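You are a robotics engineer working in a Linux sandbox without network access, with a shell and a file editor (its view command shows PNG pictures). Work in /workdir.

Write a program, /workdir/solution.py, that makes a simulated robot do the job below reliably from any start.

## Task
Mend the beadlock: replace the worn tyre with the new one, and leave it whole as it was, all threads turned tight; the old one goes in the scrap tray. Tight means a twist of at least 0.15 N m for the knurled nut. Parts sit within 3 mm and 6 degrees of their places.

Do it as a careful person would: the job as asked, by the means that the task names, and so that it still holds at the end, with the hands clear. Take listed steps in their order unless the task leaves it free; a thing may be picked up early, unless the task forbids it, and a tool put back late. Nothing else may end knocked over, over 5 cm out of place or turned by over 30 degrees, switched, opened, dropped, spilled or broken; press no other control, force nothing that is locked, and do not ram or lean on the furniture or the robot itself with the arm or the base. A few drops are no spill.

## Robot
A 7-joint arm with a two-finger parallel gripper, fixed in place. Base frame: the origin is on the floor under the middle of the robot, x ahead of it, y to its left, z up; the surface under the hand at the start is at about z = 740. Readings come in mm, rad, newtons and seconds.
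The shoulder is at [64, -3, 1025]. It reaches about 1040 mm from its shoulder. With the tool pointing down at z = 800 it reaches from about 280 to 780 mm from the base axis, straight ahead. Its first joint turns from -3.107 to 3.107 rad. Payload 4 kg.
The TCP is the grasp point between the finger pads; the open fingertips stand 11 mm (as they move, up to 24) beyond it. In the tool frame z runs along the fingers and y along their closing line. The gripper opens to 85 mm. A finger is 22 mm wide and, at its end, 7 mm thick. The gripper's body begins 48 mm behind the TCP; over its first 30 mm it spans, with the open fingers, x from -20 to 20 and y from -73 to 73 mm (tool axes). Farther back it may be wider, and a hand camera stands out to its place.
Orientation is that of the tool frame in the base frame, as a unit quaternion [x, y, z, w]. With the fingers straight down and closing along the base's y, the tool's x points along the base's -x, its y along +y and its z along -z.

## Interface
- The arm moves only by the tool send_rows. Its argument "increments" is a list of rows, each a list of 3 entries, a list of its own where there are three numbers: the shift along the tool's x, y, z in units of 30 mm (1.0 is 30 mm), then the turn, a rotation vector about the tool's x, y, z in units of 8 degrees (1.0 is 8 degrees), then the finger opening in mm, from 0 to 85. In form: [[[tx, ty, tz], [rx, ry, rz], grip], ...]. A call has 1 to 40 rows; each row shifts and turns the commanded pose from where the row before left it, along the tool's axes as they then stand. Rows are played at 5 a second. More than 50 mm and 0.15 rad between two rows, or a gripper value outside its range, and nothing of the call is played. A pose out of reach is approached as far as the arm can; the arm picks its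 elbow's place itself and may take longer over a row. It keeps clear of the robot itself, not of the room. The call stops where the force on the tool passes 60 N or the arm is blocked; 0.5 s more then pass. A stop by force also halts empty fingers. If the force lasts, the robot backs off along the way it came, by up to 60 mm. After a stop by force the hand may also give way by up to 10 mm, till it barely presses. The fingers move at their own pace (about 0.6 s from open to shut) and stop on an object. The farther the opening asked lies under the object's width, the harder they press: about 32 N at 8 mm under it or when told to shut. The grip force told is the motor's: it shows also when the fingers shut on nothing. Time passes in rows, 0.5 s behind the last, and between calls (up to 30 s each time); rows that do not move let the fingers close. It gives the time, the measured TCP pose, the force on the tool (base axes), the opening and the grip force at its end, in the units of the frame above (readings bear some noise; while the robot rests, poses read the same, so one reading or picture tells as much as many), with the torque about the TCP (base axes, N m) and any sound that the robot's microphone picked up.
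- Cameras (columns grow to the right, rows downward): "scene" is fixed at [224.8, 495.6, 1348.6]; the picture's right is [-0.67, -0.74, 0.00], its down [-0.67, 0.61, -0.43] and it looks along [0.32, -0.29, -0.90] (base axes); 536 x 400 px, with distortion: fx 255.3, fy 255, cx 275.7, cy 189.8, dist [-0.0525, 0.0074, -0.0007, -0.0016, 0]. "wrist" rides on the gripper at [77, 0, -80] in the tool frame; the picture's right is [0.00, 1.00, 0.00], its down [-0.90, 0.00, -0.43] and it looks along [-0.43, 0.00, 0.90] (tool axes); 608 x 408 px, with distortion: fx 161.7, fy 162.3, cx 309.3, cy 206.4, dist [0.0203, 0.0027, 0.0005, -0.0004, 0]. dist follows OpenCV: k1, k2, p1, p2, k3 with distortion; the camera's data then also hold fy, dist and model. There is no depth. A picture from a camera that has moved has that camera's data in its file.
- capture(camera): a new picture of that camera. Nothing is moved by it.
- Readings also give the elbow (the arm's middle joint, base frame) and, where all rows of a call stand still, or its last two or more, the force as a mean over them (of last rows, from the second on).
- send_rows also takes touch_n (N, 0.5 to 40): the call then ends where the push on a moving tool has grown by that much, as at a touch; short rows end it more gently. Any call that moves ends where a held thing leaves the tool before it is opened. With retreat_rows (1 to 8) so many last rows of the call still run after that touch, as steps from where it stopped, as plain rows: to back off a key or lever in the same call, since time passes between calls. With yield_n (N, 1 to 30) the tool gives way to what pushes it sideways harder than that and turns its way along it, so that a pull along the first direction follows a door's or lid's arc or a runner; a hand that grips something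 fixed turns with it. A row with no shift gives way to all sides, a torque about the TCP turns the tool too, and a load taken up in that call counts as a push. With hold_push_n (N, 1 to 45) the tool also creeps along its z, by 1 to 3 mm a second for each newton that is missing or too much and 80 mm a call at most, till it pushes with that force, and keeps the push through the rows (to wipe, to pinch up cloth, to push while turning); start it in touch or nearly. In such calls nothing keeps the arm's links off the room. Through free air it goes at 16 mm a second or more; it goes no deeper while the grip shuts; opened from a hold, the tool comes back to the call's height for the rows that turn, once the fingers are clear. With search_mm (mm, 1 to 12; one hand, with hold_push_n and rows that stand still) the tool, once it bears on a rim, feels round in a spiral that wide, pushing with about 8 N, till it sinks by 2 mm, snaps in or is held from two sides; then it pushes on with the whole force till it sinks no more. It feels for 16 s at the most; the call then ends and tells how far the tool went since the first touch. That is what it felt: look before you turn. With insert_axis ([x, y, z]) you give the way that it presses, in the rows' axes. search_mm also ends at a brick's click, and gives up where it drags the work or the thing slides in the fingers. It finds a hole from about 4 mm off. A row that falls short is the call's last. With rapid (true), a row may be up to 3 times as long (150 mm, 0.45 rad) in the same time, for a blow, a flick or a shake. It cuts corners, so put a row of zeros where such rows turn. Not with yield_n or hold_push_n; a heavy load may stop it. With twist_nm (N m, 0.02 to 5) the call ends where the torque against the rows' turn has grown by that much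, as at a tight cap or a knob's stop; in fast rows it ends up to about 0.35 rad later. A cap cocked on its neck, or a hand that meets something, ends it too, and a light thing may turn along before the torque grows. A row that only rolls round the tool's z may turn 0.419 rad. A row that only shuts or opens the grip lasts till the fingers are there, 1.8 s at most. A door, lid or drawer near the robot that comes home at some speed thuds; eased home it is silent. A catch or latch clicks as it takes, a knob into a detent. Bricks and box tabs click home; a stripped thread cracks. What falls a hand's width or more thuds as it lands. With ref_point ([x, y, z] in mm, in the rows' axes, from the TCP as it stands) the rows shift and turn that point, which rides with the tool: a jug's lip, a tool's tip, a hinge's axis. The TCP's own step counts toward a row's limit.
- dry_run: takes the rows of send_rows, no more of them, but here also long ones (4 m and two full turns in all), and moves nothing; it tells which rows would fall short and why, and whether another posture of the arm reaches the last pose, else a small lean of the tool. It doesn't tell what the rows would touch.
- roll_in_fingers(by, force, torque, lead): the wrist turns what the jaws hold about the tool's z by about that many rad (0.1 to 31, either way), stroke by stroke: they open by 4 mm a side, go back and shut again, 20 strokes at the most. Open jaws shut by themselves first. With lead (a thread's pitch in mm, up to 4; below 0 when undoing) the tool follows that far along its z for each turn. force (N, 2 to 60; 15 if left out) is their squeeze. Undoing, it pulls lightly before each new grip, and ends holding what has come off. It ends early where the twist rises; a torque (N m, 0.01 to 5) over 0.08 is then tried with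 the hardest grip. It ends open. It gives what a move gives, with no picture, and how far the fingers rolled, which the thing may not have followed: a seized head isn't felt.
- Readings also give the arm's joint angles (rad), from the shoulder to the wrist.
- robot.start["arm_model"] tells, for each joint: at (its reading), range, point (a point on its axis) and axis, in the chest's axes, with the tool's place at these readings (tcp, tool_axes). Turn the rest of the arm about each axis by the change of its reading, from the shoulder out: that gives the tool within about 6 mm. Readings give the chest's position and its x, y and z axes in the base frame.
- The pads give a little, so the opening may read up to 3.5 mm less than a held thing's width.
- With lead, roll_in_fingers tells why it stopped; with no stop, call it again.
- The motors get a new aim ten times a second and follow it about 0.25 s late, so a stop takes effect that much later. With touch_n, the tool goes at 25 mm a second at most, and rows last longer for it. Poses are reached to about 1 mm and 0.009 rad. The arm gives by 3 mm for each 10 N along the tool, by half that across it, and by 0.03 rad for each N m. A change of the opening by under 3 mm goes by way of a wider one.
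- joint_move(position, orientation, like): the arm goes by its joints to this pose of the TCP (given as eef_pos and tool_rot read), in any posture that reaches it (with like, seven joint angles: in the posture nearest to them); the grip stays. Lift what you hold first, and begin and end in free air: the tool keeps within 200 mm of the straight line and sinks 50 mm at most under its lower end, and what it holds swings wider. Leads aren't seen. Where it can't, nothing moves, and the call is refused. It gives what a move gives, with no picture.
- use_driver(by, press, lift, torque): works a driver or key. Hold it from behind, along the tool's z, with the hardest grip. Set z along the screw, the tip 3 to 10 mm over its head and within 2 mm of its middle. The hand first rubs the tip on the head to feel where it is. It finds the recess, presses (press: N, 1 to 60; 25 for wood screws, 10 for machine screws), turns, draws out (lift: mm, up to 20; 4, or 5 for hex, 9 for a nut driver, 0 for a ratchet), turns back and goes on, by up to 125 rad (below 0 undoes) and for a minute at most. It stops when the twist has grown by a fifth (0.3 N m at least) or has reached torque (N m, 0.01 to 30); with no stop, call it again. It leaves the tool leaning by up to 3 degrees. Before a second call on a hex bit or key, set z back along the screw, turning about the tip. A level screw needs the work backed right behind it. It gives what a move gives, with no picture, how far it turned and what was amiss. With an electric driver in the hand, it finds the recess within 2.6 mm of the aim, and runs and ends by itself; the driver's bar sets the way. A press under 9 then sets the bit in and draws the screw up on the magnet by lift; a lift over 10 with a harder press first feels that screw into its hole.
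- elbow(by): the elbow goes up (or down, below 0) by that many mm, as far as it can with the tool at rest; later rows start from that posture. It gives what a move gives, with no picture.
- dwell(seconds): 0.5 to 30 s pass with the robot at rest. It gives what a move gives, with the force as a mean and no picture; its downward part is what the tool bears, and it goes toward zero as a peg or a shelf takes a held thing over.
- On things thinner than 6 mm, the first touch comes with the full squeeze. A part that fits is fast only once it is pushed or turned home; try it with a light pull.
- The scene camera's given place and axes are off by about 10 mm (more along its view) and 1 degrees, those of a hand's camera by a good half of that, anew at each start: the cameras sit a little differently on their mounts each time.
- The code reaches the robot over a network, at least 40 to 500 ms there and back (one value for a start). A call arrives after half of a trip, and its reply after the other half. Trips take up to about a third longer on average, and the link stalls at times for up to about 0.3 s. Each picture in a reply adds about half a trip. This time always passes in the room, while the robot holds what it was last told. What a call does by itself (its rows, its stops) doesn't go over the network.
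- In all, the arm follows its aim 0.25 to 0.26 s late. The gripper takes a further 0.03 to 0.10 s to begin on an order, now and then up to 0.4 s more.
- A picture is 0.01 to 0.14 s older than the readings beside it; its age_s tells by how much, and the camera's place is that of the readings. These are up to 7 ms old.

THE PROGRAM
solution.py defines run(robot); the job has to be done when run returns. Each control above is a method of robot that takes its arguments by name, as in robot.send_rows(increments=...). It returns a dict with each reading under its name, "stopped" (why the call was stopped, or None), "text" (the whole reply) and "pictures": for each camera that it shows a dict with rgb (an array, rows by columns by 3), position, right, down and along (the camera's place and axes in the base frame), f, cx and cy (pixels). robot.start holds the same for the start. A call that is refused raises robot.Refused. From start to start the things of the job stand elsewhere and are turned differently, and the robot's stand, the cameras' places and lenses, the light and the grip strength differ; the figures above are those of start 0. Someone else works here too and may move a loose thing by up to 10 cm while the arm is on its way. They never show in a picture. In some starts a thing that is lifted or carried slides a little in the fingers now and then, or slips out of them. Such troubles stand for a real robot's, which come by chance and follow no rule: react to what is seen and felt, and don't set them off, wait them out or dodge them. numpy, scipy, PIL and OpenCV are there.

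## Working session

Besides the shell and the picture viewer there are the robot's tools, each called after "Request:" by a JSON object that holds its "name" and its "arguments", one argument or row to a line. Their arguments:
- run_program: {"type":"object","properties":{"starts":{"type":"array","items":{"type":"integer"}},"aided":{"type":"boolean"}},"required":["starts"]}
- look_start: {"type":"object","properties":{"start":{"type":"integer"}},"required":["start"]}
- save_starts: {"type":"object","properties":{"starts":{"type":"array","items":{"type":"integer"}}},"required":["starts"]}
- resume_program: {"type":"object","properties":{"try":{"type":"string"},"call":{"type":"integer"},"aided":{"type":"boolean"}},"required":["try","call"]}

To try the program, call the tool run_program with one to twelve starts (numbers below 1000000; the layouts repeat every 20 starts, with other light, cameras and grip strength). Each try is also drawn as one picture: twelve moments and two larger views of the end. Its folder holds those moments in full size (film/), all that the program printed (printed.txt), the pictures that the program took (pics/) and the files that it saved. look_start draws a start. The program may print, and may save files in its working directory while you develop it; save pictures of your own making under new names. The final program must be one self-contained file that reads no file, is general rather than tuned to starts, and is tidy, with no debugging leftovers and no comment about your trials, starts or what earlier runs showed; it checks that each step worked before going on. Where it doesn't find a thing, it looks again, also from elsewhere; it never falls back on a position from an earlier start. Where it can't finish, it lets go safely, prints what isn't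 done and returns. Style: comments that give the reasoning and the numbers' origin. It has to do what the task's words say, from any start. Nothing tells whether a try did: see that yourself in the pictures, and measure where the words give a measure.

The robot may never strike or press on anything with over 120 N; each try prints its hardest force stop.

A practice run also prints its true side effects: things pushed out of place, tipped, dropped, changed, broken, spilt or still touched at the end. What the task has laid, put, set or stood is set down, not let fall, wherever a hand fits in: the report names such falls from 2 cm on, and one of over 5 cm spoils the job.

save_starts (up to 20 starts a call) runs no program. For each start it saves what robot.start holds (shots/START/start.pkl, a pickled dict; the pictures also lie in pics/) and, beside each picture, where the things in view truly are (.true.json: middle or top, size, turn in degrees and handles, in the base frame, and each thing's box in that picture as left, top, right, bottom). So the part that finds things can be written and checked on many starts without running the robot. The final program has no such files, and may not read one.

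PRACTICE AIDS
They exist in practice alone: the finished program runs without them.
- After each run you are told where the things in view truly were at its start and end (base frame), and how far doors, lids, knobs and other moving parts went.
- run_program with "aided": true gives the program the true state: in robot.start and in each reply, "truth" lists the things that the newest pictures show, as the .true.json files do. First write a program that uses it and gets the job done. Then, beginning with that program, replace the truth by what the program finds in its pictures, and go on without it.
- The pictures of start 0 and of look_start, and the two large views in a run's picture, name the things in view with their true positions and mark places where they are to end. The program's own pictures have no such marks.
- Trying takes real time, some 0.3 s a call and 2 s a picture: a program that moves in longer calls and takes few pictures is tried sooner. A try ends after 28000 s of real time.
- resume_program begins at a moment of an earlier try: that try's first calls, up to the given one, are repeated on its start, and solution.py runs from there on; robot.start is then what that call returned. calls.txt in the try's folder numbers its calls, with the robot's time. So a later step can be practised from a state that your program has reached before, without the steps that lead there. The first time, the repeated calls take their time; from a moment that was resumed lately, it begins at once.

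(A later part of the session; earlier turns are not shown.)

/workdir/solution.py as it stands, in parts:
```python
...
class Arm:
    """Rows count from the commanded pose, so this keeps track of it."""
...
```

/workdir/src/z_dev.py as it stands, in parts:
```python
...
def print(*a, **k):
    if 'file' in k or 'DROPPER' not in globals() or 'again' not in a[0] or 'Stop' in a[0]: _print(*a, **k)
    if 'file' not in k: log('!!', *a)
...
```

```bash
cd /workdir && cat src/a_head.py && cat src/c_arm.py | sed -n 1,127p
```

```text
"""Mend the beadlock wheel: take the stack apart, change the tyre, build it up again.

The wheel stands on a threaded spindle.  From the top: hub cap (snapped on),
knurled nut (threaded), brass weight, outer rim, tyre, inner rim (all loose).
Lengths are in mm, angles in rad, forces in N, and places in the base frame.
"""
from collections import defaultdict, namedtuple
from contextlib import suppress

import cv2
import numpy as np
from scipy import ndimage
from scipy.optimize import least_squares
from scipy.spatial.transform import Rotation

# ---------------------------------------------------------------- the things
# Heights and diameters are the parts' own dimensions; they say nothing about
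# where anything stands, which always comes from the pictures.
TABLE = 740.0                 # given with the task
SPINDLE_TOP = TABLE + 105.0
RING_Z = TABLE + 68.0         # upper face of the outer rim's red ring, on the wheel

# outline: (radius, height) of the circles whose hull is the part's silhouette.
# hole: radius of the opening in its upper face, or in the rim's ring.
# seat: height of its underside on the wheel.
# hold: TCP above its underside.  The fingertips reach 23 to 24 mm beyond the
#   TCP, so that they end 1 mm above the table.  On the rim they hold the hub, and
#   on the cap they stay 3 mm up, or else the nut would take the push that snaps it.
# width: what the jaws read on it.  opening: the jaws' gap for passing over it.
# aside, lean: a tyre is 104 mm across and the jaws open to 85, so they pinch its
#   wall, off its middle, and lean outward to keep the hand off the spindle.
Part = namedtuple('Part', 'name colour outline hole seat hold width opening aside lean',
                  defaults=(0.0, 0.0))
CAP = Part('hub cap', 'red', ((8.5, 0), (8.5, 11), (7, 13)), 0, TABLE + 96, 27.5, 17, 40)
NUT = Part('knurled nut', 'dark', ((15, 0), (15, 11)), 3.3, TABLE + 84, 25.0, 29.5, 46)
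WEIGHT = Part('brass weight', 'yellow', ((13, 0), (13, 7)), 3.3, TABLE + 77, 25.0, 25.5, 44)
RIM = Part('outer rim', 'red', ((29, 10), (29, 13)), 22.7, TABLE + 55, 36.0, 20, 33)
NEW = Part('new tyre', 'dark', ((44, 1), (50, 6), (52, 13), (52, 31), (50, 38), (44, 43)),
           26, TABLE + 23, 45.5, 31.5, 48, 42.3, np.radians(15))
WORN = NEW._replace(name='worn tyre')
# Upside down, the rim stands on its hub and shows its bare barrel, which the jaws span.
UPTURNED_RIM = RIM._replace(colour='metal', outline=((29, 9), (29, 12), (25.5, 22)), hole=3.3,
                            width=51, opening=70)
SMALL = (CAP, NUT, WEIGHT)             # the jaws span these
THREAD_START = NUT.seat + 6.5          # the nut's underside when it first meets the thread
TRAY_SIZE = np.array([150.0, 136.0])   # outer size at the lip
TRAY_FLOOR, TRAY_LIP = TABLE + 4.0, TABLE + 26.0

SHOULDER, SHOULDER_Z = np.array([64.0, -3.0]), 1025.0      # given with the task
CAMERA_OUT = 77.0                      # the hand camera's place along the tool's x
TIP_BACK, TIP_OVER = np.radians([-50, 70])     # any farther, camera or wrist meet the table
CARRY = TABLE + 165.0                  # TCP height at which a held tyre clears the spindle by 14
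UP, UPRIGHT = np.array([0.0, 0.0, 1.0]), (0.0, 0.0)

# A part's middle, and the height of its underside.  One that has fallen may be
# tilted about its middle from there, so that its top points along `axis`.
Place = namedtuple('Place', 'xy base axis', defaults=(UP,))


def at(xy, z):
    return np.array([xy[0], xy[1], z], float)


def heading(angle):
    return np.stack([np.cos(angle), np.sin(angle)], -1)


def bearing(xy):
    """Direction of a place as seen from the shoulder."""
    return float(np.arctan2(xy[1] - SHOULDER[1], xy[0] - SHOULDER[0]))


def wrap(angle):
    return (angle + np.pi) % (2 * np.pi) - np.pi


def gap(a, b):
    return float(np.hypot(a[0] - b[0], a[1] - b[1]))


def unit(v):
    return v / np.maximum(np.linalg.norm(v, axis=-1, keepdims=True), 1e-9)


def radius(part):
    return max(r for r, _ in part.outline)


def height(part):
    return max(z for _, z in part.outline)


def centre_of(part, place):
    return at(place.xy, place.base + height(part) / 2)


def half_height(part, axis):
    """How far the part reaches above and below its middle when it is tilted."""
    return (radius(part) * np.hypot(axis[..., 0], axis[..., 1])
            + height(part) / 2 * np.abs(axis[..., 2]))


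def fingertip(width):
    """How far the fingertips stand beyond the TCP: 24 mm shut, 11 mm wide open."""
    return float(np.interp(width, [17, 30, 45, 60, 85], [24.2, 23.4, 21.8, 18.9, 11.0]))


def tool_axes(yaw, tilt=UPRIGHT):
    """Fingers down with the camera's side towards `yaw`, then tilted about the tool's x and y.

    The first tilt leans the hand towards its +y; the second raises the camera's side.
    """
    c, s = np.cos(yaw), np.sin(yaw)
    upright = np.array([[c, s, 0], [s, -c, 0], [0, 0, -1.0]])
    return upright @ Rotation.from_rotvec([*tilt, 0]).as_matrix()


def grip_pose(part, place, yaw, pitch=0.0):
    """The TCP's place and the hand's tilt when it holds the part at that place.

    With the hand tipped by `pitch`, the pads' lowest corners stay over the part's middle.
    """
    tipped = unit(np.cross(UP, place.axis)) * np.arccos(place.axis[2])
    offset = at(part.aside * heading(yaw - np.pi / 2) - 14 * np.sin(pitch) * heading(yaw),
                part.hold - height(part) / 2)
    return (centre_of(part, place) + Rotation.from_rotvec(tipped).apply(offset),
            (tipped @ tool_axes(yaw))[:2] + [part.lean, pitch])


def hover_point(tcp, axes):
    """Back along the fingers to carrying height; a hand that is tilted far needs more."""
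    back = np.clip((CARRY - tcp[2]) / -axes[2, 2], 45, 130)
    return at(tcp - back * axes[:, 2], CARRY if axes[2, 2] < -0.96 else CARRY + 40)


# -------------------------------------------------------------------- moving
class Unfinished(Exception):
    """A step has failed, and there is nothing left to try."""


class Retry(Unfinished):
    """A step went amiss, but it can be begun anew."""


class Slipped(Retry):
    """The held part has fallen out of the fingers."""


class Arm:
    """Rows count from the commanded pose, so this keeps track of it."""

    def __init__(self, robot):
        self.robot = robot
        self.load, self.load_width = None, 0.0      # the Part between the fingers
        self.opening, self.tilt, self.heard = 85.0, UPRIGHT, ''
        self.read(robot.start)
        self.adopt()

    def read(self, reply):
        self.position = np.array(reply['eef_pos'], float)
        self.axes = Rotation.from_quat(reply['tool_rot']).as_matrix()
        self.joints, self.width = reply['joint angles'], reply['grip_width']
        self.force = np.array(reply.get('mean force', reply['wrist_force']), float)
        self.heard += reply['text'].partition('heard:')[2].split('\n')[0]
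        return reply.get('stopped') or ('out of reach' if 'out of reach' in reply['text'] else '')

    def adopt(self):
        """After a stop the commanded pose is the measured one, to within a mm or so."""
        rough = bearing(self.position) + self.joints[6]     # tells which full turn it is
        (xx, xy), (yx, yy) = self.axes[:2, :2]
        self.yaw = rough + wrap(np.arctan2(yx + xy, xx - yy) - rough)       # whatever the tilt
        tilt = Rotation.from_matrix(tool_axes(self.yaw).T @ self.axes).as_rotvec()[:2]
        if gap(tilt, self.tilt) > 0.05:                     # stopped on the way to a new tilt
            self.tilt = tilt
        self.aim, self.exact = self.position.copy(), False

    def jump(self, target, yaw, tilt=UPRIGHT, like=None):
        """Go by the joints.  This sets the commanded pose anew, so errors don't add up."""
        turn = Rotation.from_matrix(tool_axes(yaw, tilt)).as_quat()
        stopped = self.read(self.robot.joint_move(
            position=[float(x) for x in target], orientation=turn.tolist(),
            like=[float(q) for q in like or self.joints]))
        self.aim, self.yaw, self.tilt, self.exact = np.array(target, float), yaw, tilt, True
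        if stopped:
            self.adopt()

    def move(self, target=None, yaw=None, tilt=None, opening=None, step=30.0, rest=0, again=3,
             **guard):
        """Go straight, `step` mm a row, then stand for `rest` rows.  Returns why it stopped."""
        target = self.aim if target is None else np.array(target, float)
        yaw = self.yaw if yaw is None else yaw
        tilt = self.tilt if tilt is None else tilt
        self.opening = self.opening if opening is None else float(opening)
        shift, first, last = target - self.aim, np.r_[self.yaw, self.tilt], np.r_[yaw, tilt]
        count = int(np.ceil(max(np.linalg.norm(shift) / step,
                                np.linalg.norm(last - first) / 0.14)))
        poses = [tool_axes(turn[0], turn[1:]) for turn in np.linspace(first, last, count + 1)]
        rows = [[(a.T @ shift / count / 30).tolist(),
                 (Rotation.from_matrix(a.T @ b).as_rotvec() / np.radians(8)).tolist(),
                 self.opening] for a, b in zip(poses, poses[1:])]
        rows += [[[0, 0, 0], [0, 0, 0], self.opening]] * rest
        stopped = ''
        while rows and not stopped:
            stopped = self.read(self.robot.send_rows(increments=rows[:40], **guard))
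            rows = rows[40:]
        self.aim, self.yaw, self.tilt = target, yaw, tilt
        if stopped:
            self.adopt()
        if self.load and self.width < self.load_width / 2:
            self.load = None
            raise Slipped('it slipped out of the fingers')
        # No obstacle is meant by late word of a slip, or by a halt that lets the elbow
        # make way for the robot's own stand.
        if again and ("robot's body" in stopped or 'left the tool' in stopped and not self.load):
            return self.move(target, yaw, tilt, None, step, rest, again - 1, **guard)
        return stopped

    def go(self, *pose, **how):
        """A move through free air, which nothing should stop."""
        stopped = self.move(*pose, **how)
        if stopped == 'out of reach' or "robot's body" in stopped:
            raise Retry('the arm could not go that way')
        if stopped:
            raise Unfinished('the arm was ' + stopped)

    def feel(self, target, step=2.0, force=5.0):
        """Go slowly until a touch.

        A stop takes 0.25 s, which at 2 mm a row adds 8 N at most.  Under 5 N the
        noise of the reading would set it off.
        """
        self.move(target, step=step, touch_n=force)

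    def rise(self, z=CARRY):
        if self.aim[2] < z - 1:
            self.go(at(self.aim, z))
        if not self.exact:
            with suppress(self.robot.Refused):         # then the small error stays for now
                self.jump(self.aim, self.yaw, self.tilt)

    def level(self, lean=0.0):
        """Tipping the hand far swings the elbow aside, which uses up the last joint's range."""
        far = np.hypot(*self.tilt) > 0.4
        self.go(tilt=(lean, 0))
        if far:
            self.read(self.robot.elbow(by=300))

    def travel(self, xy, yaw, tilt=UPRIGHT, opening=None, z=CARRY):
        """Up first, then across; it ends at rest, as a picture needs."""
        self.rise(z)
        if np.hypot(*self.tilt) > 0.4:
            self.level()
        self.go(at(xy, z), yaw, tilt, opening, rest=2)

    def roll(self, by, **how):
        """Turn the nut stroke by stroke along its thread, whose pitch is 1 mm."""
        stopped = self.read(self.robot.roll_in_fingers(by=by, force=30, lead=np.sign(by), **how))
        self.adopt()
        self.opening = 0.0 if self.width < NUT.width + 3 else NUT.opening
        return stopped
```

```bash
cd /workdir && cat src/d_job.py | sed -n 1,330p
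```

```text
# ------------------------------------------------------------------ the table
def hand_points(opening):
    """Points on the hand in tool axes: fingers, knuckles, body, camera and wrist."""
    half, tip = opening / 2, fingertip(opening)
    section = [(half + 8, tip), (half + 12, tip - 20), (half + 24, tip - 40), (75, -48), (40, -48)]
    points = [(x, side * y, z) for y, z in section for side in (-1, 1) for x in (-14, 0, 14)]
    points += [(x, y, -58) for x in (50, 80, 108) for y in (-30, 0, 30)]
    points += [(*(53 * heading(k * np.pi / 3)), z) for k in range(6) for z in (-83, -160, -230)]
    return np.array(points)


class Bench:
    """A map of the table round the wheel, and where the loose things were last seen."""
    STEP = 4.0

    def __init__(self, views, axis):
        self.axis, self.tray = axis, None
        self.where = {part: Place(axis, part.seat) for part in (CAP, NUT, WEIGHT, RIM, WORN)}
        self.cells = grid(axis, 340, self.STEP)
        seen = np.array([self.shows(view, view.clear) for view in views])
        # A cell is bare if any view shows wood there.  The leaflet is the hull of a
        # large white patch, which takes in its prints.
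        self.bare = np.any(seen & [self.shows(view, view.shade['wood']) for view in views], 0)
        white = np.sum(seen & [self.shows(view, view.shade['white']) for view in views], 0)
        white = (white > 0.4 * seen.sum(0)) & ~self.bare
        patches, count = ndimage.label(ndimage.binary_dilation(white, iterations=3))
        leaflet = np.zeros(white.shape, np.uint8)
        for k in range(1, count + 1):
            points = np.argwhere(white & (patches == k))[:, ::-1]
            if len(points) * self.STEP ** 2 > 60 ** 2:
                cv2.fillConvexPoly(leaflet, cv2.convexHull(points.astype(np.int32)), 1)
        self.leaflet = (leaflet > 0) & ~self.bare

    def shows(self, view, image):
        return smooth(view.sample(image, self.cells, TABLE), band(0, 6, self.STEP)) > 0.6

    def distance(self, xy):
        return np.linalg.norm(self.cells - xy, axis=2)

    def distance_from(self, region):
        return ndimage.distance_transform_edt(~region) * self.STEP

    def beyond_tray(self, xy):
        sides = heading(self.tray.angle + np.array([0, np.pi / 2]))
        return (np.abs((xy - self.tray.xy) @ sides.T) - TRAY_SIZE / 2).max(-1)

    def on_wheel(self, place):
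        return gap(place.xy, self.axis) < 5 and place.axis[2] == 1

    def in_the_open(self, place):
        """Flat on the table, and far enough from the tyre for the fingers."""
        return place.base == TABLE and place.axis[2] == 1 and gap(place.xy, self.axis) > 80

    def settle(self, part, place):
        """Round a fallen part's pose off to what it rests on.

        Its height is measured to 3 mm, and its tilt to 8 degrees.  The jaws take a
        small part from above at up to 40 degrees, and on its seat it can't be tilted.
        """
        floor = TRAY_FLOOR if self.beyond_tray(place.xy) < 0 else TABLE
        level = place.axis[2] > np.cos(np.radians(40 if part in SMALL else 8))
        if gap(place.xy, self.axis) < 5 and (level or part in SMALL and place.base < part.seat + 4):
            return Place(self.axis, place.base)
        if level:
            return Place(place.xy, floor if place.base < floor + 5 else place.base)
        return place

    def heights(self, but):
        """The top of what stands on each cell, leaving out one part."""
        top = np.where(self.leaflet, 2000.0, TABLE)
        discs = [(self.axis, 60, TABLE + 6), (self.axis, 30, TABLE + 41),   # plate, inner rim
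                 (self.axis, 3, SPINDLE_TOP)]
        discs += [(place.xy, radius(part), place.base + height(part))
                  for part, place in self.where.items() if part != but]
        for xy, r, z in discs:
            top = np.where(self.distance(xy) <= r, np.maximum(top, z), top)
        if self.tray:
            beyond = self.beyond_tray(self.cells)
            top = np.maximum(top, np.select([beyond > 0, beyond > -6], [0, TRAY_LIP], TABLE + 1))
        return top

    def ground(self, part, near, within):
        """What a part that fell near this place could rest on; 0 where it cannot be."""
        top = ndimage.maximum_filter(self.heights(part), 3)
        top[(self.distance(near) > within) | (top > CARRY)] = 0
        top[(self.distance_from(self.bare) > 40) & (self.distance(self.axis) > 80)
            & (self.beyond_tray(self.cells) > 0)] = 0                       # off the table
        if part.lean:                  # look-alikes: the other tyre, the tray's yellow walls
            top[self.distance(self.where[NEW if part == WORN else WORN].xy) < 50] = 0
        if part == WEIGHT:
            top[np.abs(self.beyond_tray(self.cells) + 5) < 15] = 0
        return top

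    def room(self, top, tcp, axes, opening):
        """How near the hand comes to anything on the table, or to the end of the arm's reach.

        By the arm's model the wrist lies 310 mm behind the TCP, at the end of links
        of 421 and 314 mm.  It keeps 245 mm from the shoulder, and more with the hand
        tipped, for the robot's body.  It bends by 2.04 at most; 0.01 counts as a mm.
        """
        hand, slant = tcp + hand_points(opening) @ axes.T, np.hypot(*axes[:2, 2])
        near = (top > TABLE + 5) & (self.distance(tcp[:2]) < 160 + 100 * slant)
        beside = np.linalg.norm(hand[:, None, :2] - self.cells[near], axis=2)
        free = np.maximum(beside, hand[:, None, 2] - top[near]).min(initial=50)
        wrist = tcp - 310 * axes[:, 2] - at(SHOULDER, SHOULDER_Z)
        reach = np.linalg.norm(wrist)
        dip = np.arccos(np.clip((reach ** 2 + 314 ** 2 - 421 ** 2) / (2 * 314 * reach), -1, 1))
        forearm = Rotation.from_rotvec(dip * unit(np.cross(UP, wrist))).apply(wrist / reach)
        bend = np.arccos(forearm @ axes[:, 2])
        return float(min(free, reach - 250 - 70 * slant ** 2, 730 - reach, 100 * (2.04 - bend)))

    def best_yaw(self, part, place, wishes, pitch=0.0, enough=25):
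        """The hand's turn for this part and place: with enough room, and near a wish.

        The last joint turns 3.05 either way of the bearing.
        """
        top, middle, wishes = self.heights(part), bearing(place.xy), np.array(wishes)
        if pitch:                      # the hand lies low, so things unknown count too
            top = np.maximum(top, np.where(self.bare, TABLE, TABLE + 30))
        top[top < place.base + 4] = TABLE              # what it lies on isn't in the way

        def merit(yaw):
            tcp, tilt = grip_pose(part, place, yaw, pitch)
            axes = tool_axes(yaw, tilt)
            room = min(self.room(top, point, axes, part.opening + 4)
                       for point in (tcp, hover_point(tcp, axes)))
            return min(room, enough) - 20 * (room < 3) - 5 * np.abs(wrap(yaw - wishes)).min()

        turns = np.r_[np.clip(wrap(wishes - middle), -2.85, 2.85), np.linspace(-2.85, 2.85, 39)]
        return float(max(middle + turns, key=merit))

    def free_spot(self, part):
        """Bare wood near the wheel, with 45 mm for the fingers all round if it can be had.

        The hand and its camera stand out 110 mm, which sets the distance from the
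        spindle and from the leaflet.
        """
        margin = self.distance_from(~self.bare | (self.heights(part) > TABLE)) - radius(part)
        from_wheel, reach = self.distance(self.axis), self.distance(SHOULDER)
        score = (np.minimum(margin, 45) - 0.2 * from_wheel
                 + 0.5 * np.minimum(self.distance_from(self.leaflet), 130))
        score[(margin < 15) | (from_wheel < 120) | (reach < 280) | (reach > 680)] = -np.inf
        k = np.unravel_index(score.argmax(), score.shape)
        if np.isinf(score[k]):
            raise Unfinished('there is no free place for the ' + part.name)
        return Place(self.cells[k], TABLE)

    def still_free(self, view, part, place):
        """Strike off the map what has come to lie near this place since the survey."""
        near = self.distance(place.xy) < radius(part) + (10 if part.lean else 25)
        taken = near & self.shows(view, view.clear) & self.shows(view, sum(
            view.shade[colour] for colour in ('dark', 'yellow', 'red')))
        taken &= self.heights(part) == TABLE
        self.bare &= ~taken
        return taken.sum() < 4

    def standpoint(self, xy):
        """The nearest place over which the hand can turn right round."""
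        reach = self.distance(SHOULDER)
        free = (self.distance_from(self.leaflet) > 145) & (reach > 290) & (reach < 660)
        distance = np.where(free, self.distance(xy), np.inf)
        return self.cells[np.unravel_index(distance.argmin(), distance.shape)]


# -------------------------------------------------------------------- the job
class Job:
    def __init__(self, robot):
        self.arm = Arm(robot)
        self.eye = Eye(self.arm)
        self.bench = None
        self.turned = defaultdict(float)               # by part, since the start
        self.grip_yaw, self.grip_shift = 0.0, np.zeros(3)
        self.setbacks = 0              # in the present step
        self.astray = False            # the part in question may lie anyhow

    # ---- finding things
    def survey(self):
        """Find the wheel, calibrate the hand camera on it, and map the table."""
        arm, eye = self.arm, self.eye
        for wheel in self.wheel_guesses():
            middle = bearing(wheel)
            yaw = middle + 1.5
            over = at(wheel - CAMERA_OUT * heading(yaw), TABLE + 220)
            with suppress(arm.robot.Refused):          # then it goes there in a straight line
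                arm.jump(over, yaw, like=[middle, 0.6, 0, 1.3, 0, 1.2, 1.5])       # elbow up
            arm.go(over, yaw, rest=1)
            score, wheel = wheel_candidates(eye.look(), wheel, 200)[0]
            if score < 0.3:            # seen from above, the wheel scores 0.55 or more
                continue
            views = []
            for turn, back, z in ((1.5, 1, 220), (1.5, 0, 150), (0, 1, 150),
                                  (-1.5, 1, 220), (-1.5, 0, 150)):
                yaw = bearing(wheel) + turn
                arm.go(at(wheel - back * CAMERA_OUT * heading(yaw), TABLE + z), yaw, rest=2)
                views.append(eye.look())
            axis = eye.learn(views, wheel)
            if axis is not None:
                break
        else:
            raise Unfinished('the wheel was not found')
        bench = self.bench = Bench(views, axis)
        bench.tray = self.seek('scrap tray', axis, lambda view: find_tray(view, axis, 320), views)
        bench.where[NEW] = self.seek(NEW.name, axis,
                                     lambda view: self.spot(view, NEW, axis, 320), views)
        bench.bare |= bench.distance(bench.where[NEW].xy) < radius(NEW) + 8

    def wheel_guesses(self):
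        """What the fixed camera shows, twice over, and then places all round in reach."""
        for _ in range(2):
            picture = self.arm.robot.capture(camera='scene')['pictures']['scene']
            view = View(picture, *stated_pose(picture))
            for score, xy in wheel_candidates(view, SHOULDER, 800):
                if score > 0.15 and 300 < gap(xy, SHOULDER) < 720:
                    yield xy
        ahead = bearing(self.arm.position)
        for turn in (0, 0.5, -0.5):
            yield SHOULDER + 480 * heading(ahead + turn)

    def seek(self, name, near, find, views):
        """Try `find` on these views, then on new ones from above and around a place."""
        for view in views:
            found = find(view)
            if found:
                return found
        top, middle = self.bench.heights(None), bearing(near)
        for out, way in ((0, 0), (110, np.pi), (130, -1.6), (130, 1.6), (110, 0)):
            over = near + out * heading(middle + way)
            for yaw in (bearing(over) - 1.5, bearing(over) + 1.5):
                tcp = at(over - CAMERA_OUT * heading(yaw), CARRY)
                if self.bench.room(top, tcp, tool_axes(yaw), 85) > 10:
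                    load = self.arm.load
                    self.arm.travel(tcp, yaw, (load.lean, 0) if load else UPRIGHT,
                                    None if load else 85)
                    found = find(self.look())
                    if found:
                        return found
        raise Unfinished('the %s was not found' % name)

    def look(self, margin=2):
        view, arm = self.eye.look(), self.arm
        if arm.load:
            view.hide_part(arm.load, self.held_place(), margin)
        return view

    def spot(self, view, part, near, within=160):
        """Where this view shows the part: on the spindle or lying flat near a place."""
        bench = self.bench
        if gap(near, bench.axis) < 100 and 40 < gap(view.position, bench.axis) < 140 \
                and part in bench.where:
            base = level_on_spindle(view, part, bench.axis)
            if base is not None:
                return Place(bench.axis, base)
        shun = [(bench.axis, 40 + radius(part))]
        shun += [(place.xy, radius(other)) for other, place in bench.where.items()
                 if other != part and other.colour == part.colour]
        place = find_part(view, part, near, within, shun)
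        return None if place and part == NEW and place.base == TRAY_FLOOR else place

    def hover(self, part, place, yaw, pitch=0.0):
        """Go to where the fingers point at the part."""
        target, tilt = grip_pose(part, place, yaw, pitch)
        point = hover_point(target, tool_axes(yaw, tilt))
        self.arm.travel(point, yaw, tilt, part.opening if part.lean else 60, point[2])

    def usual_yaw(self, part, place, pitch=0.0):
        """Mid-range of the arm, or a little off it so as not to repeat a failure.

        That pinches a tyre on the robot's side, where the hand's lean adds reach.
        One that hangs on the spindle is pinched where its hole leaves most room.
        """
        wish = bearing(place.xy) - np.pi / 2
        mouth = place.xy + height(part) / 2 * place.axis[:2] - self.bench.axis
        if part.lean and 0 < np.linalg.norm(mouth) < radius(part):
            wish = np.arctan2(mouth[1], mouth[0]) + np.pi / 2
        off = 0.5 * ((self.setbacks + 1) % 3 - 1) if self.setbacks > 1 else 0
        wishes = [wish + off, wish + off + np.pi] if pitch else [wish + off]
        return self.bench.best_yaw(part, place, wishes, pitch)

    def locate(self, part):
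        """Measure the part from above it, following it if someone has moved it."""
        where = self.bench.where
        for _ in range(0 if self.astray else 3):
            last = where[part]
            self.hover(part, last, self.usual_yaw(part, last))
            place = self.spot(self.look(), part, last.xy)
            if place is None:
                break
            where[part] = place
            if gap(place.xy, last.xy) < 8:
                return place
        where[part], self.astray = self.examine(part), False
        return where[part]

    def examine(self, part):
        """Find a part however it lies: from high up, and then from close by."""
        bench = self.bench
        shapes = (RIM, UPTURNED_RIM) if part == RIM else (part,)
        around = bench.axis + 180 * heading(bearing(bench.axis) + np.array([np.pi, 1.6, -1.6]))
        mistaken = []
        for near in [bench.where[part].xy, bench.axis, *around]:
            views = self.views_round(part, near, CARRY + 20, bearing(near) + np.pi / 4)
            for sought in (shapes[0], shapes[-1]):
                ground = bench.ground(part, near, 260)
                for xy in mistaken:
                    ground[bench.distance(xy) < radius(part)] = 0
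                rough, score = find_fallen(views, sought, bench.cells, ground)
                if score < 0.3:
                    continue
                top = centre_of(sought, rough)[2] + half_height(sought, rough.axis)
                close = self.views_round(part, rough.xy, top + 20 + radius(part),
                                         np.arctan2(rough.axis[1], rough.axis[0]))
                ground = bench.ground(part, rough.xy, 10 + radius(part) / 2)
                for shape in shapes:
                    place, score = find_fallen(close, shape, bench.cells, ground)
                    if score > 0.4:    # a part scores 0.45 to 0.8, other things' edges about 0.3
                        place = bench.settle(part, place)
                        return place if shape == part else place._replace(axis=-place.axis)
                mistaken.append(rough.xy)
        raise Unfinished('the %s was not found' % part.name)

    def views_round(self, part, xy, lowest, first):
        """Four views a quarter turn apart, as low over a place as the hand has room to turn."""
        arm, bench = self.arm, self.bench
        over, top = bench.standpoint(xy), bench.heights(part)
        middle = bearing(over)
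        yaws = middle + np.sort(wrap(first + np.arange(4) * np.pi / 2 - middle).clip(-2.85, 2.85))
        z = lowest
        while z < CARRY and min(bench.room(top, at(over + 15 * heading(yaw), z), tool_axes(yaw), 85)
                                for yaw in np.arange(0, 2 * np.pi, 0.4)) < 12:
            z += 15
```

```bash
cd /workdir && cat src/d_job.py | sed -n 330,730p; cat src/z_dev.py
```

```text
            z += 15
        views = []
        for yaw in yaws if arm.yaw < bearing(arm.position) else yaws[::-1]:
            if not views:
                arm.travel(over + 15 * heading(yaw), yaw, opening=85, z=max(z, CARRY + 20))
            arm.go(at(over + 15 * heading(yaw), z), yaw, rest=2)
            views.append(self.look())
            views[-1].hide([at(bench.axis, part.seat + height(part) + 3),
                            at(bench.axis, SPINDLE_TOP)])
        return views

    # ---- taking and setting down
    def held_place(self):
        arm = self.arm
        middle = self.held_point(Place(np.zeros(2), 0.0), arm.yaw)
        return Place((arm.position - middle)[:2], arm.position[2] - middle[2])

    def held_point(self, place, yaw):
        """Where the TCP has to stand for the held part to be at this place."""
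        tcp, tilt = grip_pose(self.arm.load, place, yaw)
        return tcp + tool_axes(yaw, tilt) @ self.grip_shift

    def grasp(self, part, place, yaw=None, pitch=0.0, widths=None):
        arm, bench = self.arm, self.bench
        if bench.on_wheel(place) and abs(place.base - part.seat) < 5:
            place = place._replace(base=part.seat)
        bench.where[part] = place
        yaw = self.usual_yaw(part, place, pitch) if yaw is None else yaw
        target, tilt = grip_pose(part, place, yaw, pitch)
        axes = tool_axes(yaw, tilt)
        in_reach = bench.room(bench.heights(part), hover_point(target, axes), axes, 85) >= 0
        if part.lean and place.axis[2] < (0.35 if in_reach else 1):        # 0.35 is 70 degrees
            self.push_over(part, place)
            raise Retry('it stood too steeply for a grip')
        self.hover(part, place, yaw, pitch)
        # On a tyre the inner finger has less play than the outer one.
        entry = target + axes[:, 1] * (2.5 if part.lean else 0)
        # 45 mm back, the fingertips clear whatever may have been pushed under them.
        arm.go(entry - 45 * axes[:, 2], opening=part.opening, step=20)
        arm.feel(entry, step=5, force=7)
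        if (entry - arm.position) @ axes[:, 2] > 2.5:
            arm.go(arm.aim - 45 * axes[:, 2], step=15)
            raise Retry('a finger met something')
        if part.lean:
            arm.go(target, opening=part.width + 6.5, rest=1)
        arm.go(opening=0, rest=4)
        # A tyre that can give way turns square to the jaws, and reads 5 mm less.
        width, (least, most) = arm.width, widths or (part.width - 5 * bool(part.lean), part.width)
        if not least - 3 < width < most + 3:
            self.let_go(part)
            raise Retry('the jaws closed to %.0f mm' % width)
        # The jaws centre the part along their line; along x it stays where it was seen.
        arm.load, arm.load_width, self.grip_yaw = part, width, yaw
        self.grip_shift = (arm.position - target) @ axes * [1, 0, 1]

    def push_over(self, part, place):
        """Ease a tyre over by its top with the shut fingers, away from the wheel at first."""
        arm, way = self.arm, unit(place.axis[:2])
        if (way @ (place.xy - self.bench.axis) < 0) == (self.setbacks < 4):
            way = -way
        z = centre_of(part, place)[2] + half_height(part, place.axis) + 6      # the tips 18 lower
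        arm.travel(place.xy - 65 * way, bearing(place.xy) - np.pi / 2, opening=0, z=CARRY + 30)
        arm.feel(at(arm.aim, z), step=5)
        arm.feel(at(place.xy + 30 * way, arm.aim[2]), step=3, force=10)
        arm.rise(CARRY + 30)

    def lift(self):
        """Slowly until the part is clear of the spindle or its neighbours; then level it."""
        arm, part = self.arm, self.arm.load
        place = self.bench.where[part]
        start = grip_pose(part, place, self.grip_yaw)[0][2]
        underside = centre_of(part, place)[2] - half_height(part, place.axis)
        on_spindle = gap(place.xy, self.bench.axis) < radius(part) + 5
        clear = SPINDLE_TOP + 3 if on_spindle else underside + 26
        if arm.move(at(arm.aim, start + clear - underside), step=5, touch_n=15):
            arm.feel(at(arm.aim, start - 3))
            self.let_go(part)
            raise Retry('it stuck on the way up')
        arm.rise(max(CARRY, start + SPINDLE_TOP + 14 - underside))
        arm.level(part.lean)

    def let_go(self, part):
        """Open no more than needed, and draw the fingers out along their length."""
        arm = self.arm
        if arm.load:
            self.turned[part] += arm.yaw - self.grip_yaw
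        arm.load = None
        if part.lean:
            arm.go(opening=part.width + 8.5, rest=2)
            arm.go(arm.aim + 3 * arm.axes[:, 1], opening=part.opening)
        else:
            arm.go(opening=part.opening, rest=3)
        arm.go(arm.aim - 45 * arm.axes[:, 2], step=15)
        arm.rise()

    def set_down(self, place, yaw, over):
        """Lower the held part by touch from `over`; returns how high above its place it rests."""
        arm = self.arm
        target = self.held_point(place, yaw)
        arm.go(at(target, target[2] + over - place.base), yaw, step=20, rest=1)
        if target[2] + 20 < arm.aim[2] and place.base < TRAY_LIP:
            if arm.move(target + 12 * UP, step=5, touch_n=5):
                return arm.position[2] - target[2]
        arm.feel(target - 8 * UP)
        return arm.position[2] - target[2]

    def park(self, pitch=0.0):
        """Set the held part down on free table; `pitch` tips the hand over first."""
        arm, bench, part = self.arm, self.bench, self.arm.load
        for _ in range(6):
            place = bench.free_spot(part)
            yaw = self.usual_yaw(part, place, pitch)
            arm.travel(self.held_point(place, yaw), yaw, (part.lean, 0))
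            if not bench.still_free(self.look(margin=12), part, place):    # it may have slid
                continue
            arm.go(tilt=(part.lean, pitch))
            if self.set_down(place, yaw, TABLE + height(NEW) + 8) < 10:
                bench.where[part] = place
                return self.let_go(part)
            bench.bare &= bench.distance(place.xy) > radius(part) + 15
        raise Unfinished('the %s could not be set down' % part.name)

    def find_flat(self, part):
        """Locate a part.  If it lies askew or on top of things, lay it on the table first."""
        for _ in range(10):
            place = self.locate(part)
            if self.bench.on_wheel(place) or self.bench.in_the_open(place):
                return place
            print('%s: it lies badly; laying it flat' % part.name)
            self.lay_flat(part, place)
            self.astray = True
        raise Unfinished('the %s would not lie flat' % part.name)

    def lay_flat(self, part, place):
        """A tyre or the rim is gripped as ever, with the hand tilted as it is.

        A small part is gripped from above.  If it lies on its side, that is across
        its diameter and with its top towards the camera; with the hand tipped by
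        70 degrees it then drops the last 20 onto its base.  The same move tips an
        upturned cap onto its side.
        """
        bench, pitch = self.bench, 0.0
        if part in SMALL:
            top_way = np.arctan2(place.axis[1], place.axis[0])
            ways = np.array([top_way] if part == CAP else [top_way, top_way + np.pi])
            underside = centre_of(part, place)[2] - half_height(part, place.axis)
            # Close under the tyre, it is taken with the edge of the pads.
            out = place.xy - bench.axis
            beside = underside < NEW.seat and np.linalg.norm(out) < 70
            spot = Place(place.xy + 7 * beside * unit(out),
                         TABLE if underside < TABLE + 4 else underside)
            on_side = abs(place.axis[2]) < 0.75
            yaw = (bench.best_yaw(part, spot, ways, enough=10) if on_side
                   else self.usual_yaw(part, spot))
            if place.axis[2] < -0.75 or (on_side and np.abs(wrap(yaw - ways)).min() < 0.5):
                pitch = TIP_OVER
            self.grasp(part, spot, yaw, widths=(height(part), np.hypot(part.width, height(part))))
        elif place.axis[2] < 0:
            return self.right_the_rim(place)
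        else:
            self.grasp(part, place)
        self.lift()
        self.park(pitch)

    def right_the_rim(self, place):
        where = self.bench.where
        where[UPTURNED_RIM] = where.pop(RIM)
        try:
            self.grasp(UPTURNED_RIM, place._replace(axis=-place.axis), widths=(51, 58))
            self.turn_over()
        finally:
            where[RIM] = where.pop(UPTURNED_RIM)

    def turn_over(self):
        """Set the held part down in the open, and take it anew with the hand tipped back.

        Tipped over the other way, it has turned by 120 degrees.  From 110 on, the
        nut and the rim fall onto their other face.
        """
        part, width = self.arm.load, self.arm.load_width
        self.lift()
        self.park()
        self.grasp(part, self.bench.where[part], pitch=TIP_BACK, widths=(width - 7, width + 7))
        self.lift()
        self.park(TIP_OVER)

    # ---- the steps
    def attempt(self, step, part):
        """Run a step; after a slip or a miss, look for the part and begin it anew."""
        arm = self.arm
        for self.setbacks in range(8):
            try:
                if arm.load:
                    self.park()
                return step(part)
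            except Retry as trouble:
                print('%s: %s; trying again' % (part.name, trouble))
                self.astray = True
                if isinstance(trouble, Slipped):
                    below = arm.position[:2] - part.aside * heading(arm.yaw - np.pi / 2)
                    self.bench.where[part] = Place(below, TABLE)
                    arm.go(opening=part.opening, rest=3)
        raise Unfinished('the %s failed time and again' % part.name)

    def take_off(self, part):
        place = self.find_flat(part)
        if gap(place.xy, self.bench.axis) > 100:       # it lies well clear already
            return
        self.grasp(part, place)
        if part == NUT and self.bench.on_wheel(place):
            self.unscrew()
        self.lift()
        self.park()

    def comes_loose(self):
        """A light pull tells whether the held nut is on its thread."""
        arm, start = self.arm, self.arm.aim.copy()
        if arm.move(start + 8 * UP, step=1, touch_n=6):
            arm.go(start)
            return False
        return True

    def unscrew(self):
        """The thread is six turns long; a call turns it by about two."""
        arm = self.arm
        if self.setbacks and self.comes_loose():       # it has fallen back onto the thread
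            return
        arm.load = None                # the fingers open between the strokes
        for _ in range(6):
            stopped = arm.roll(-31)
            if 'come off' in stopped:
                arm.load, self.grip_shift = NUT, np.zeros(3)
                return
            if stopped:
                break
        self.let_go(NUT)
        raise Retry('it did not come off its thread')

    def scrap(self, part):
        arm, bench = self.arm, self.bench
        place = self.locate(part)
        if place.base != TRAY_FLOOR or place.axis[2] < 1:
            self.grasp(part, place)
            if bench.on_wheel(place):
                self.shake_off_inner_rim()
            self.lift()
            self.put_in_tray(part)
            place = self.locate(part)
        if place.base != TRAY_FLOOR or place.axis[2] < 1:
            raise Retry('it does not lie in the tray')
        # Where the inner rim is missing, the stand's blue plate shows in its place.
        yaw = bearing(bench.axis) - np.pi / 2
        arm.travel(bench.axis - 50 * heading(yaw), yaw, opening=60)
        if self.look().share('blue', bench.axis, TABLE + 35, 12, 22) > 0.6:
            raise Unfinished('the inner rim is no longer on the spindle')

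    def shake_off_inner_rim(self):
        """The loose inner rim may come up in the tyre; the spindle can work it out.

        Once the tyre is 20 mm up, it meets no force from the side unless the rim
        is still in it.
        """
        arm = self.arm
        seated, across = arm.aim.copy(), arm.axes[:, 0]
        for size in (3.5, 4.5, 5.5, 5.5):
            for k in range(1, 7):
                arm.go(seated + 2.5 * k * UP + across * size * (-1) ** k, step=4, rest=1)
            pushes = []
            for side in (-1, 1):
                arm.go(seated + 22 * UP + across * 5 * side, step=4, rest=4)
                pushes.append(arm.force @ across)
            arm.go(seated + 22 * UP, step=4)
            if pushes[0] - pushes[1] < 1.5:
                return
            arm.feel(seated)
        self.let_go(WORN)
        raise Retry('the inner rim is stuck in it')

    def put_in_tray(self, part):
        arm, bench = self.arm, self.bench
        for _ in range(5):
            last = Place(bench.tray.xy, TRAY_FLOOR)
            yaw = self.usual_yaw(part, last)
            # Held back by 45 mm, the tyre doesn't hide the tray.
            arm.travel(self.held_point(last, yaw)[:2] - 45 * heading(yaw), yaw, (part.lean, 0))
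            bench.tray = self.seek('scrap tray', last.xy,
                                   lambda view: find_tray(view, last.xy, 140), [self.look()])
            if gap(bench.tray.xy, last.xy) > 25:
                continue
            place = Place(bench.tray.xy, TRAY_FLOOR)
            yaw = bench.best_yaw(part, place, [yaw])
            arm.travel(self.held_point(place, yaw), yaw, (part.lean, 0))
            if self.set_down(place, yaw, TRAY_LIP + 15) < 10:     # on the lip it would be 22
                bench.where[part] = place
                return self.let_go(part)
        raise Retry('it did not go into the tray')

    def put_on(self, part):
        bench = self.bench
        place = self.find_flat(part)
        self.grasp(part, place)
        # One that fell onto its seat can stay; but only a fresh snap shows that the cap holds.
        if part == CAP or not bench.on_wheel(place) or place.base > part.seat + (
                10 if part == NUT else 5):
            self.lift()
            self.thread_on(part)
        bench.where[part] = Place(bench.axis, part.seat)
        if part == NUT:
            self.tighten()
        if part == CAP:
            self.snap_on()
        self.let_go(part)
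        place = self.locate(part)
        if not bench.on_wheel(place) or abs(place.base - part.seat) > 5:
            raise Retry('it is not on its seat')

    def thread_on(self, part):
        """Over the spindle and down, turned as it was at first."""
        arm, bench = self.arm, self.bench
        middle = bearing(bench.axis)
        yaw = middle - np.pi / 2
        if part in (CAP, WEIGHT, RIM):
            yaw = middle + np.clip(wrap(self.grip_yaw - self.turned[part] - middle), -2.7, 2.7)
        # A pinched tyre creeps towards square with the leaning jaws.  At 8 degrees, that
        # takes the hole in its underside 3 mm farther from the hand.
        allowance = 2.5 * heading(yaw - np.pi / 2) if part.lean else 0
        place = Place(bench.axis + allowance, THREAD_START if part == NUT else part.seat)
        arm.travel(self.held_point(place, yaw), yaw, (part.lean, 0))
        arm.heard = ''
        high = self.set_down(place, yaw, SPINDLE_TOP + 6)
        if high > 4:                   # it stands on the spindle's tip or on a rim's edge
            seated = arm.position[2] - high
            arm.move(rest=3, hold_push_n=6, search_mm=7 if part.lean else 5)
            arm.adopt()
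            high = arm.position[2] - seated
        if high > 6:
            arm.move(at(arm.aim, CARRY), step=5, touch_n=15)
            raise Retry('it did not go on')

    def tighten(self):
        """To twice the 0.15 N m asked for, as the reading chatters by up to 0.1.

        The nut's faces look alike, but the wrong way up it slides past the thread.
        """
        if self.held_place().base < NUT.seat + 3 and self.comes_loose():
            self.turn_over()
            raise Retry('it was upside down')
        self.arm.load = None           # the fingers open between the strokes
        for _ in range(7):
            stopped = self.arm.roll(31, torque=0.33)
            if 'torque asked' in stopped:
                return
            if 'nothing' in stopped:
                break
        self.let_go(NUT)
        raise Retry('it did not turn tight')

    def snap_on(self):
        """The cap snaps home at about 10 N.  Only a snap under the push shows it is right down."""
        arm = self.arm
        for force in (14, 20):
            if 'snap' not in arm.heard:
                arm.feel(arm.aim - 16 * UP, force=force)
                arm.go(rest=1)
        if 'snap' not in arm.heard:
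            self.let_go(CAP)
            raise Retry('it did not snap on')

    def give_up(self):
        """Set down what is held, and take the hand away."""
        arm = self.arm
        for _ in range(2):
            try:
                if arm.load:
                    self.park()
                arm.go(opening=min(max(arm.width + 14, arm.opening), 85), rest=3)
                return arm.rise(CARRY + 30)
            except (Unfinished, arm.robot.Refused):
                if arm.load:
                    arm.load = None
                    arm.feel(at(arm.aim, TABLE + 20), step=5)


def run(robot):
    job = Job(robot)
    steps = [('take off the ' + part.name, job.take_off, part) for part in (CAP, NUT, WEIGHT, RIM)]
    steps += [('put the worn tyre in the scrap tray', job.scrap, WORN)]
    steps += [('put on the ' + part.name, job.put_on, part)
              for part in (NEW, RIM, WEIGHT, NUT, CAP)]
    try:
        job.survey()
        while steps:
            job.attempt(*steps[0][1:])
            del steps[0]
        job.arm.go(at(job.arm.aim, TABLE + 220), opening=85)
        print('The new tyre is on, the wheel is whole and tight, the worn tyre is in the tray.')
    except (Unfinished, robot.Refused) as trouble:
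        print('Stopped: %s.  Not done: %s.' % (trouble, ', '.join(step[0] for step in steps)))
        job.give_up()


# ======================= development wrapper (never in the final file) =======================
import pickle, time, traceback
np.set_printoptions(precision=1, suppress=True, linewidth=200)
LOG = open('log.txt', 'w')
def log(*a): print(*a, file=LOG, flush=True)
SKIP = ('t:','eef_pos','tool_rot','wrist_force','torque','grip_width','grasp_force','joint angles','elbow','chest','joints allow','mean force')
SHORT = {'hub cap':'cap','knurled nut':'nut','brass hub weight':'wgt','outer rim':'rim','inner rim':'inn','new tyre':'new','worn tyre':'worn','scrap tray':'tray'}
ALIAS = {'brass weight':'brass hub weight'}
class Spy:
    def __init__(s, robot):
        s.r = robot; s.start = robot.start; s.Refused = robot.Refused; s.n = 0; s.job = None; s.truth = {}
    def __getattr__(s, name):
        def call(**kw):
            rows = name == 'send_rows' and 'DROPPER' in globals() and DROPPER.mode and s.job.arm.load and DROPPER.rows(s.job, kw['increments'])
            if rows: kw = dict(increments=rows)
            o = getattr(s.r, name)(**kw); s.n += 1
            if rows: o['stopped'] = 'dropped on purpose'
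            if name == 'capture':
                cam = kw['camera']; pic = dict(o['pictures'][cam]); a = s.job.arm; tr = o.get('truth') or []
                pic.update(p=a.position.copy(), R=a.axes.copy(), w=a.width, truth=tr, load=a.load and a.load.name, offset=s.job.eye.offset, error=s.job.eye.error, wood=s.job.eye.wood)
                pickle.dump(pic, open('p%03d.pkl' % s.n, 'wb'))
                s.truth = {t['name']: t for t in tr if 'centre' in t}
                log(s.n, 'PIC', ' '.join('%s%s y%s t%s' % (SHORT[k], str([int(x) for x in t['centre']]).replace(' ',''), int(t['yaw']), t.get('tilt')) for k, t in s.truth.items() if k in SHORT))
            elif 'eef_pos' in o:
                arg = {k: v for k, v in kw.items() if k not in ('increments','like','orientation','position')}
                if 'increments' in kw: arg = '%dr g%.0f %s' % (len(kw['increments']), kw['increments'][-1][2], ' '.join('%s=%s' % x for x in arg.items()))
                R = Rotation.from_quat(o['tool_rot']).as_matrix()
                ex = ' / '.join(l for l in o['text'].split('\n') if not l.startswith(SKIP))
                ex = ex.split('; the commanded pose')[0].replace('the force on the tool changed by as much as was asked', 'TOUCH')
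                log(s.n, 't%.0f' % o['t'], name[:4], arg or '', '->', '%.1f %.1f %.1f' % tuple(o['eef_pos']), 'y%.2f' % np.arctan2(R[1,0], R[0,0]), 'F %.1f %.1f %.1f' % tuple(o.get('mean force', o['wrist_force'])), 'w%.1f' % o['grip_width'], 'j3 %.1f j7 %.1f' % (o['joint angles'][2], o['joint angles'][6]) if abs(o['joint angles'][2]) > 0.15 or name == 'elbow' else '', ex)
            return o
        return call
def brief(x):
    if isinstance(x, Part): return x.name
    if isinstance(x, View): return 'view'
    if isinstance(x, (float, np.floating)): return '%.2f' % x
    if isinstance(x, Place) and x.axis[2] < 1: return '(%.1f,%.1f;%.1f tilt %.0f az %.0f)' % (x[0][0], x[0][1], x[1], np.degrees(np.arccos(x.axis[2])), np.degrees(np.arctan2(x.axis[1], x.axis[0])))
    if type(x) is tuple: return ' '.join(map(brief, x))
    if isinstance(x, (Place, Tray)): return '(%.1f,%.1f;%.1f)' % (x[0][0], x[0][1], x[1])
    if isinstance(x, np.ndarray) and x.size < 7: return str(x)
    if x is None or isinstance(x, (bool, int, str, np.bool_)): return str(x)
    return '.'
def traced(f, name, before=False):
    def g(*a, **k):
        if before: log('>>', name, *[brief(x) for x in a[1:]])
        t = time.process_time(); r = f(*a, **k); t = time.process_time() - t
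        if not before: log('    ', name, *[b for b in map(brief, a) if b not in ('.', 'view')], '=', brief(r), '(%.1fs)' % t if t > 1 else '')
        return r
    return g
for _n in ('find_part', 'level_on_spindle', 'find_tray', 'find_fallen', 'hollow'): globals()[_n] = traced(globals()[_n], _n)
for _c, _n in ((Bench,'best_yaw'),(Bench,'free_spot'),(Bench,'still_free'),(Job,'set_down'),(Job,'examine'),(Job,'push_over'),(Eye,'learn')): setattr(_c, _n, traced(getattr(_c, _n), _n))
for _n in ('take_off','scrap','put_on','turn_over'): setattr(Job, _n, traced(getattr(Job, _n), _n, True))
_share = View.share
def _share2(s, colour, *a):
    r = _share(s, colour, *a)
    if colour == 'blue': log('     blue share %.2f' % r)
    return r
View.share = _share2
_print = print
def print(*a, **k):
    if 'file' in k or 'DROPPER' not in globals() or 'again' not in a[0] or 'Stop' in a[0]: _print(*a, **k)
    if 'file' not in k: log('!!', *a)
_init = Job.__init__
def _job_init(s, robot): robot.job = s; _init(s, robot)
Job.__init__ = _job_init
_survey = Job.survey
def _survey2(s):
    _survey(s); b = s.bench
    pickle.dump(dict(bare=b.bare, leaflet=b.leaflet, axis=b.axis, top=b.heights(None)), open('bench.pk', 'wb'))
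Job.survey = _survey2
_set_down = Job.set_down; HELD = False
def _set_down2(s, place, yaw, over):
    a = s.arm
    if 'truth' in a.robot.start and HELD:
        v = s.eye.look(); h = s.held_place(); t = a.robot.truth.get(ALIAS.get(a.load.name, a.load.name))
        f = fit_outline(v, a.load, h.xy, h.base); T = tool_axes(a.yaw)[:2, :2]
        if t: log('     HELD', a.load.name, 'true', (np.array(t['centre'][:2]) - h.xy) @ T, 'dz %.1f' % (t['centre'][2] - h.base - (11 if a.load == RIM else height(a.load) / 2)), 'tilt', t.get('tilt'), 'seen', (f.xy - h.xy) @ T, '%.2f %.2f' % f[1:])
    return _set_down(s, place, yaw, over)
Job.set_down = _set_down2
_run = run
def run(robot):
    try: _run(Spy(robot))
    except Exception: print(traceback.format_exc()[-600:])
```

```bash
cd /workdir && grep -n roll runs/045_start104/calls.txt | cut -c1-300; sed -n 180,200p runs/045_start104/calls.txt | cut -c1-250; cat runs/049_start104/printed.txt | cut -c1-1500
```

```text
39:39 131.8 s roll_in_fingers
40:40 203.1 s roll_in_fingers
41:41 271.2 s roll_in_fingers
186:186 606.1 s roll_in_fingers
187:187 666.0 s roll_in_fingers
188:188 726.0 s roll_in_fingers
189:189 748.0 s roll_in_fingers
180 526.8 s send_rows
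181 528.9 s send_rows
182 530.5 s send_rows
183 538.5 s send_rows
184 539.9 s send_rows
185 543.5 s send_rows
186 606.1 s roll_in_fingers
187 666.0 s roll_in_fingers
188 726.0 s roll_in_fingers
189 748.0 s roll_in_fingers
190 749.7 s send_rows
191 751.2 s send_rows
192 752.3 s send_rows
193 753.4 s joint_move
194 756.4 s send_rows
195 756.7 s capture
196 759.1 s send_rows
197 759.5 s capture
198 761.4 s send_rows
199 763.3 s send_rows
200 765.9 s send_rows
['fingers rolled: 0.017', 'strokes: 2', 'stopped: the twist at the wrist rose to the torque asked for']
open -0.01~0.02 164.0
shut 0.04~0.09 164.0
-0.6 deg 0.07~0.06 164.0  | -1.9 deg 0.14~0.09 164.0  | -3.7 deg 0.12~0.09 162.0  | -6.0 deg 0.16~0.07 160.0  | -8.8 deg 0.15~0.08 158.0  | -12.0 deg 0.25~0.07 155.0  | -15.7 deg 0.14~0.14 154.0  | -19.7 deg 0.11~0.10 153.0  | -24.0 deg 0.03~0.09 153.0  | -28.7 deg -0.07~0.09 153.0  | -33.8 deg -0.13~0.11 153.0  | 
```

```bash
cd /workdir && cat > src/x_exp8.py <<'EOF'

def run(robot):
    arm = Arm(robot)
    def nut():
        t = [t for t in robot.capture(camera='wrist')['truth'] if t['name'] == 'knurled nut']
        return t and (t[0]['yaw'], t[0]['centre'])
    print('start', nut(), arm.position, '%.2f' % arm.yaw)
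    for tq in (0.33, 0.33, 0.33, 0.45, 0.45, 0.6, 0.6, 0.8):
        o = robot.roll_in_fingers(by=3, force=30, lead=1, torque=tq)
        ex = [l for l in o['text'].split('\n') if l.startswith(('fingers', 'strokes', 'stopped', 'heard'))]
        print(tq, 't%.0f' % o['t'], ex, o['torque'], o['eef_pos'], o['grip_width'], nut())
EOF
cat src/[a-d]_*.py src/x_exp8.py > solution.py; ls runs/045_start104 runs/045_start104/pics | head -30
```

```text
runs/045_start104:
calls.txt
film
film.png
pics
printed.txt
solution.py

runs/045_start104/pics:
000_scene.json
000_scene.png
000_wrist.json
000_wrist.png
001_scene.json
001_scene.png
004_wrist.json
004_wrist.png
007_wrist.json
007_wrist.png
009_wrist.json
009_wrist.png
012_wrist.json
012_wrist.png
014_wrist.json
014_wrist.png
017_wrist.json
017_wrist.png
020_wrist.json
020_wrist.png
030_wrist.json
```

Request:
{"name": "resume_program", "arguments": {
  "try": "045_start104",
  "call": 189,
  "aided": true
}}

```text
start 104: the program ran to its end; ended at 928 s after 17 calls; force stops 0; side effects: none; picture: runs/050_start104/film.png
truly, at the start (base frame, mm): inner rim middle [330.0, 467.0, 772.0], turned 0.0 degrees; new tyre middle [180.0, 515.0, 762.0], turned 168.0 degrees; outer rim middle [330.0, 467.0, 806.0], turned 0.0 degrees; knurled nut middle [330.0, 467.0, 830.0], turned 0.0 degrees; hub cap middle [330.0, 467.0, 842.0], turned 0.0 degrees; worn tyre middle [330.0, 467.0, 785.0], turned 0.0 degrees; scrap tray top [486.0, 518.0, 744.0], turned 9.0 degrees; scrap tray middle [486.0, 518.0, 753.0], turned 9.0 degrees
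truly, at the end (base frame, mm): inner rim middle [330.0, 467.0, 772.0], turned -3.0 degrees; new tyre middle [330.0, 467.0, 785.0], turned 151.0 degrees; outer rim middle [330.0, 467.0, 806.0], turned 2.0 degrees; brass hub weight middle [330.0, 467.0, 820.0], turned 3.0 degrees; knurled nut middle [330.0, 467.0, 829.0], turned 148.0 degrees; hub cap middle [330.0, 348.0, 746.0], turned -21.0 degrees; worn tyre middle [489.0, 518.0, 766.0], turned -10.0 degrees; scrap tray top [487.0, 519.0, 744.0], turned 9.0 degrees; scrap tray middle [487.0, 519.0, 753.0], turned 9.0 degrees; leaflet middle [384.0, 762.0, 873.0], turned 7.0 degrees; green jerry can middle [694.0, 517.0, 764.0], turned -7.0 degrees; thumb nut middle [707.0, 447.0, 748.0], turned 0.0 degrees; sand ladder middle [720.0, 383.0, 752.0], turned 0.0 degrees; ladder rest middle [720.0, 352.0, 745.0], turned 0.0 degrees; sand ladder middle [720.0, 321.0, 752.0], turned 0.0 degrees; red jerry can middle [760.0, 510.0, 764.0], turned 4.0 degrees
start (164.0, [330.0, 467.0, 829.0]) [329.7 467.2 849.2] 0.51
0.33 t760 ['fingers rolled: 0.017', 'strokes: 2', 'stopped: the twist at the wrist rose to the torque asked for'] [0.0, -0.02, 0.0] [330.2, 467.4, 849.3] 43.9 (161.0, [330.0, 467.0, 829.0])
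0.33 t772 ['fingers rolled: 0.017', 'strokes: 2', 'stopped: the twist at the wrist rose to the torque asked for'] [0.01, 0.02, -0.01] [330.2, 467.3, 849.4] 43.9 (158.0, [330.0, 467.0, 829.0])
0.33 t785 ['fingers rolled: 0.017', 'strokes: 2', 'stopped: the twist at the wrist rose to the torque asked for'] [0.01, 0.01, 0.02] [330.0, 467.2, 849.4] 43.9 (154.0, [330.0, 467.0, 829.0])
0.45 t797 ['fingers rolled: 0.017', 'strokes: 2', 'stopped: the twist at the wrist rose to the torque asked for'] [0.0, 0.0, 0.0] [330.3, 466.9, 849.5] 43.4 (154.0, [330.0, 467.0, 829.0])
0.45 t832 ['fingers rolled: 2.635', 'strokes: 5', 'stopped: the twist at the wrist rose to the torque asked for'] [0.0, -0.03, -0.01] [329.7, 467.2, 849.5] 44.8 (152.0, [330.0, 467.0, 829.0])
0.6 t862 ['fingers rolled: 3.002', 'strokes: 4'] [0.01, 0.01, 0.01] [329.8, 467.2, 849.5] 44.0 (151.0, [330.0, 467.0, 829.0])
0.6 t889 ['fingers rolled: 1.361', 'strokes: 4', 'stopped: the twist at the wrist rose to the torque asked for'] [0.0, 0.0, -0.01] [329.8, 466.9, 849.3] 44.1 (150.0, [330.0, 467.0, 829.0])
0.8 t927 ['fingers rolled: 3.002', 'strokes: 5'] [0.01, -0.02, -0.01] [329.7, 467.4, 849.1] 44.0 (148.0, [330.0, 467.0, 829.0])
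```

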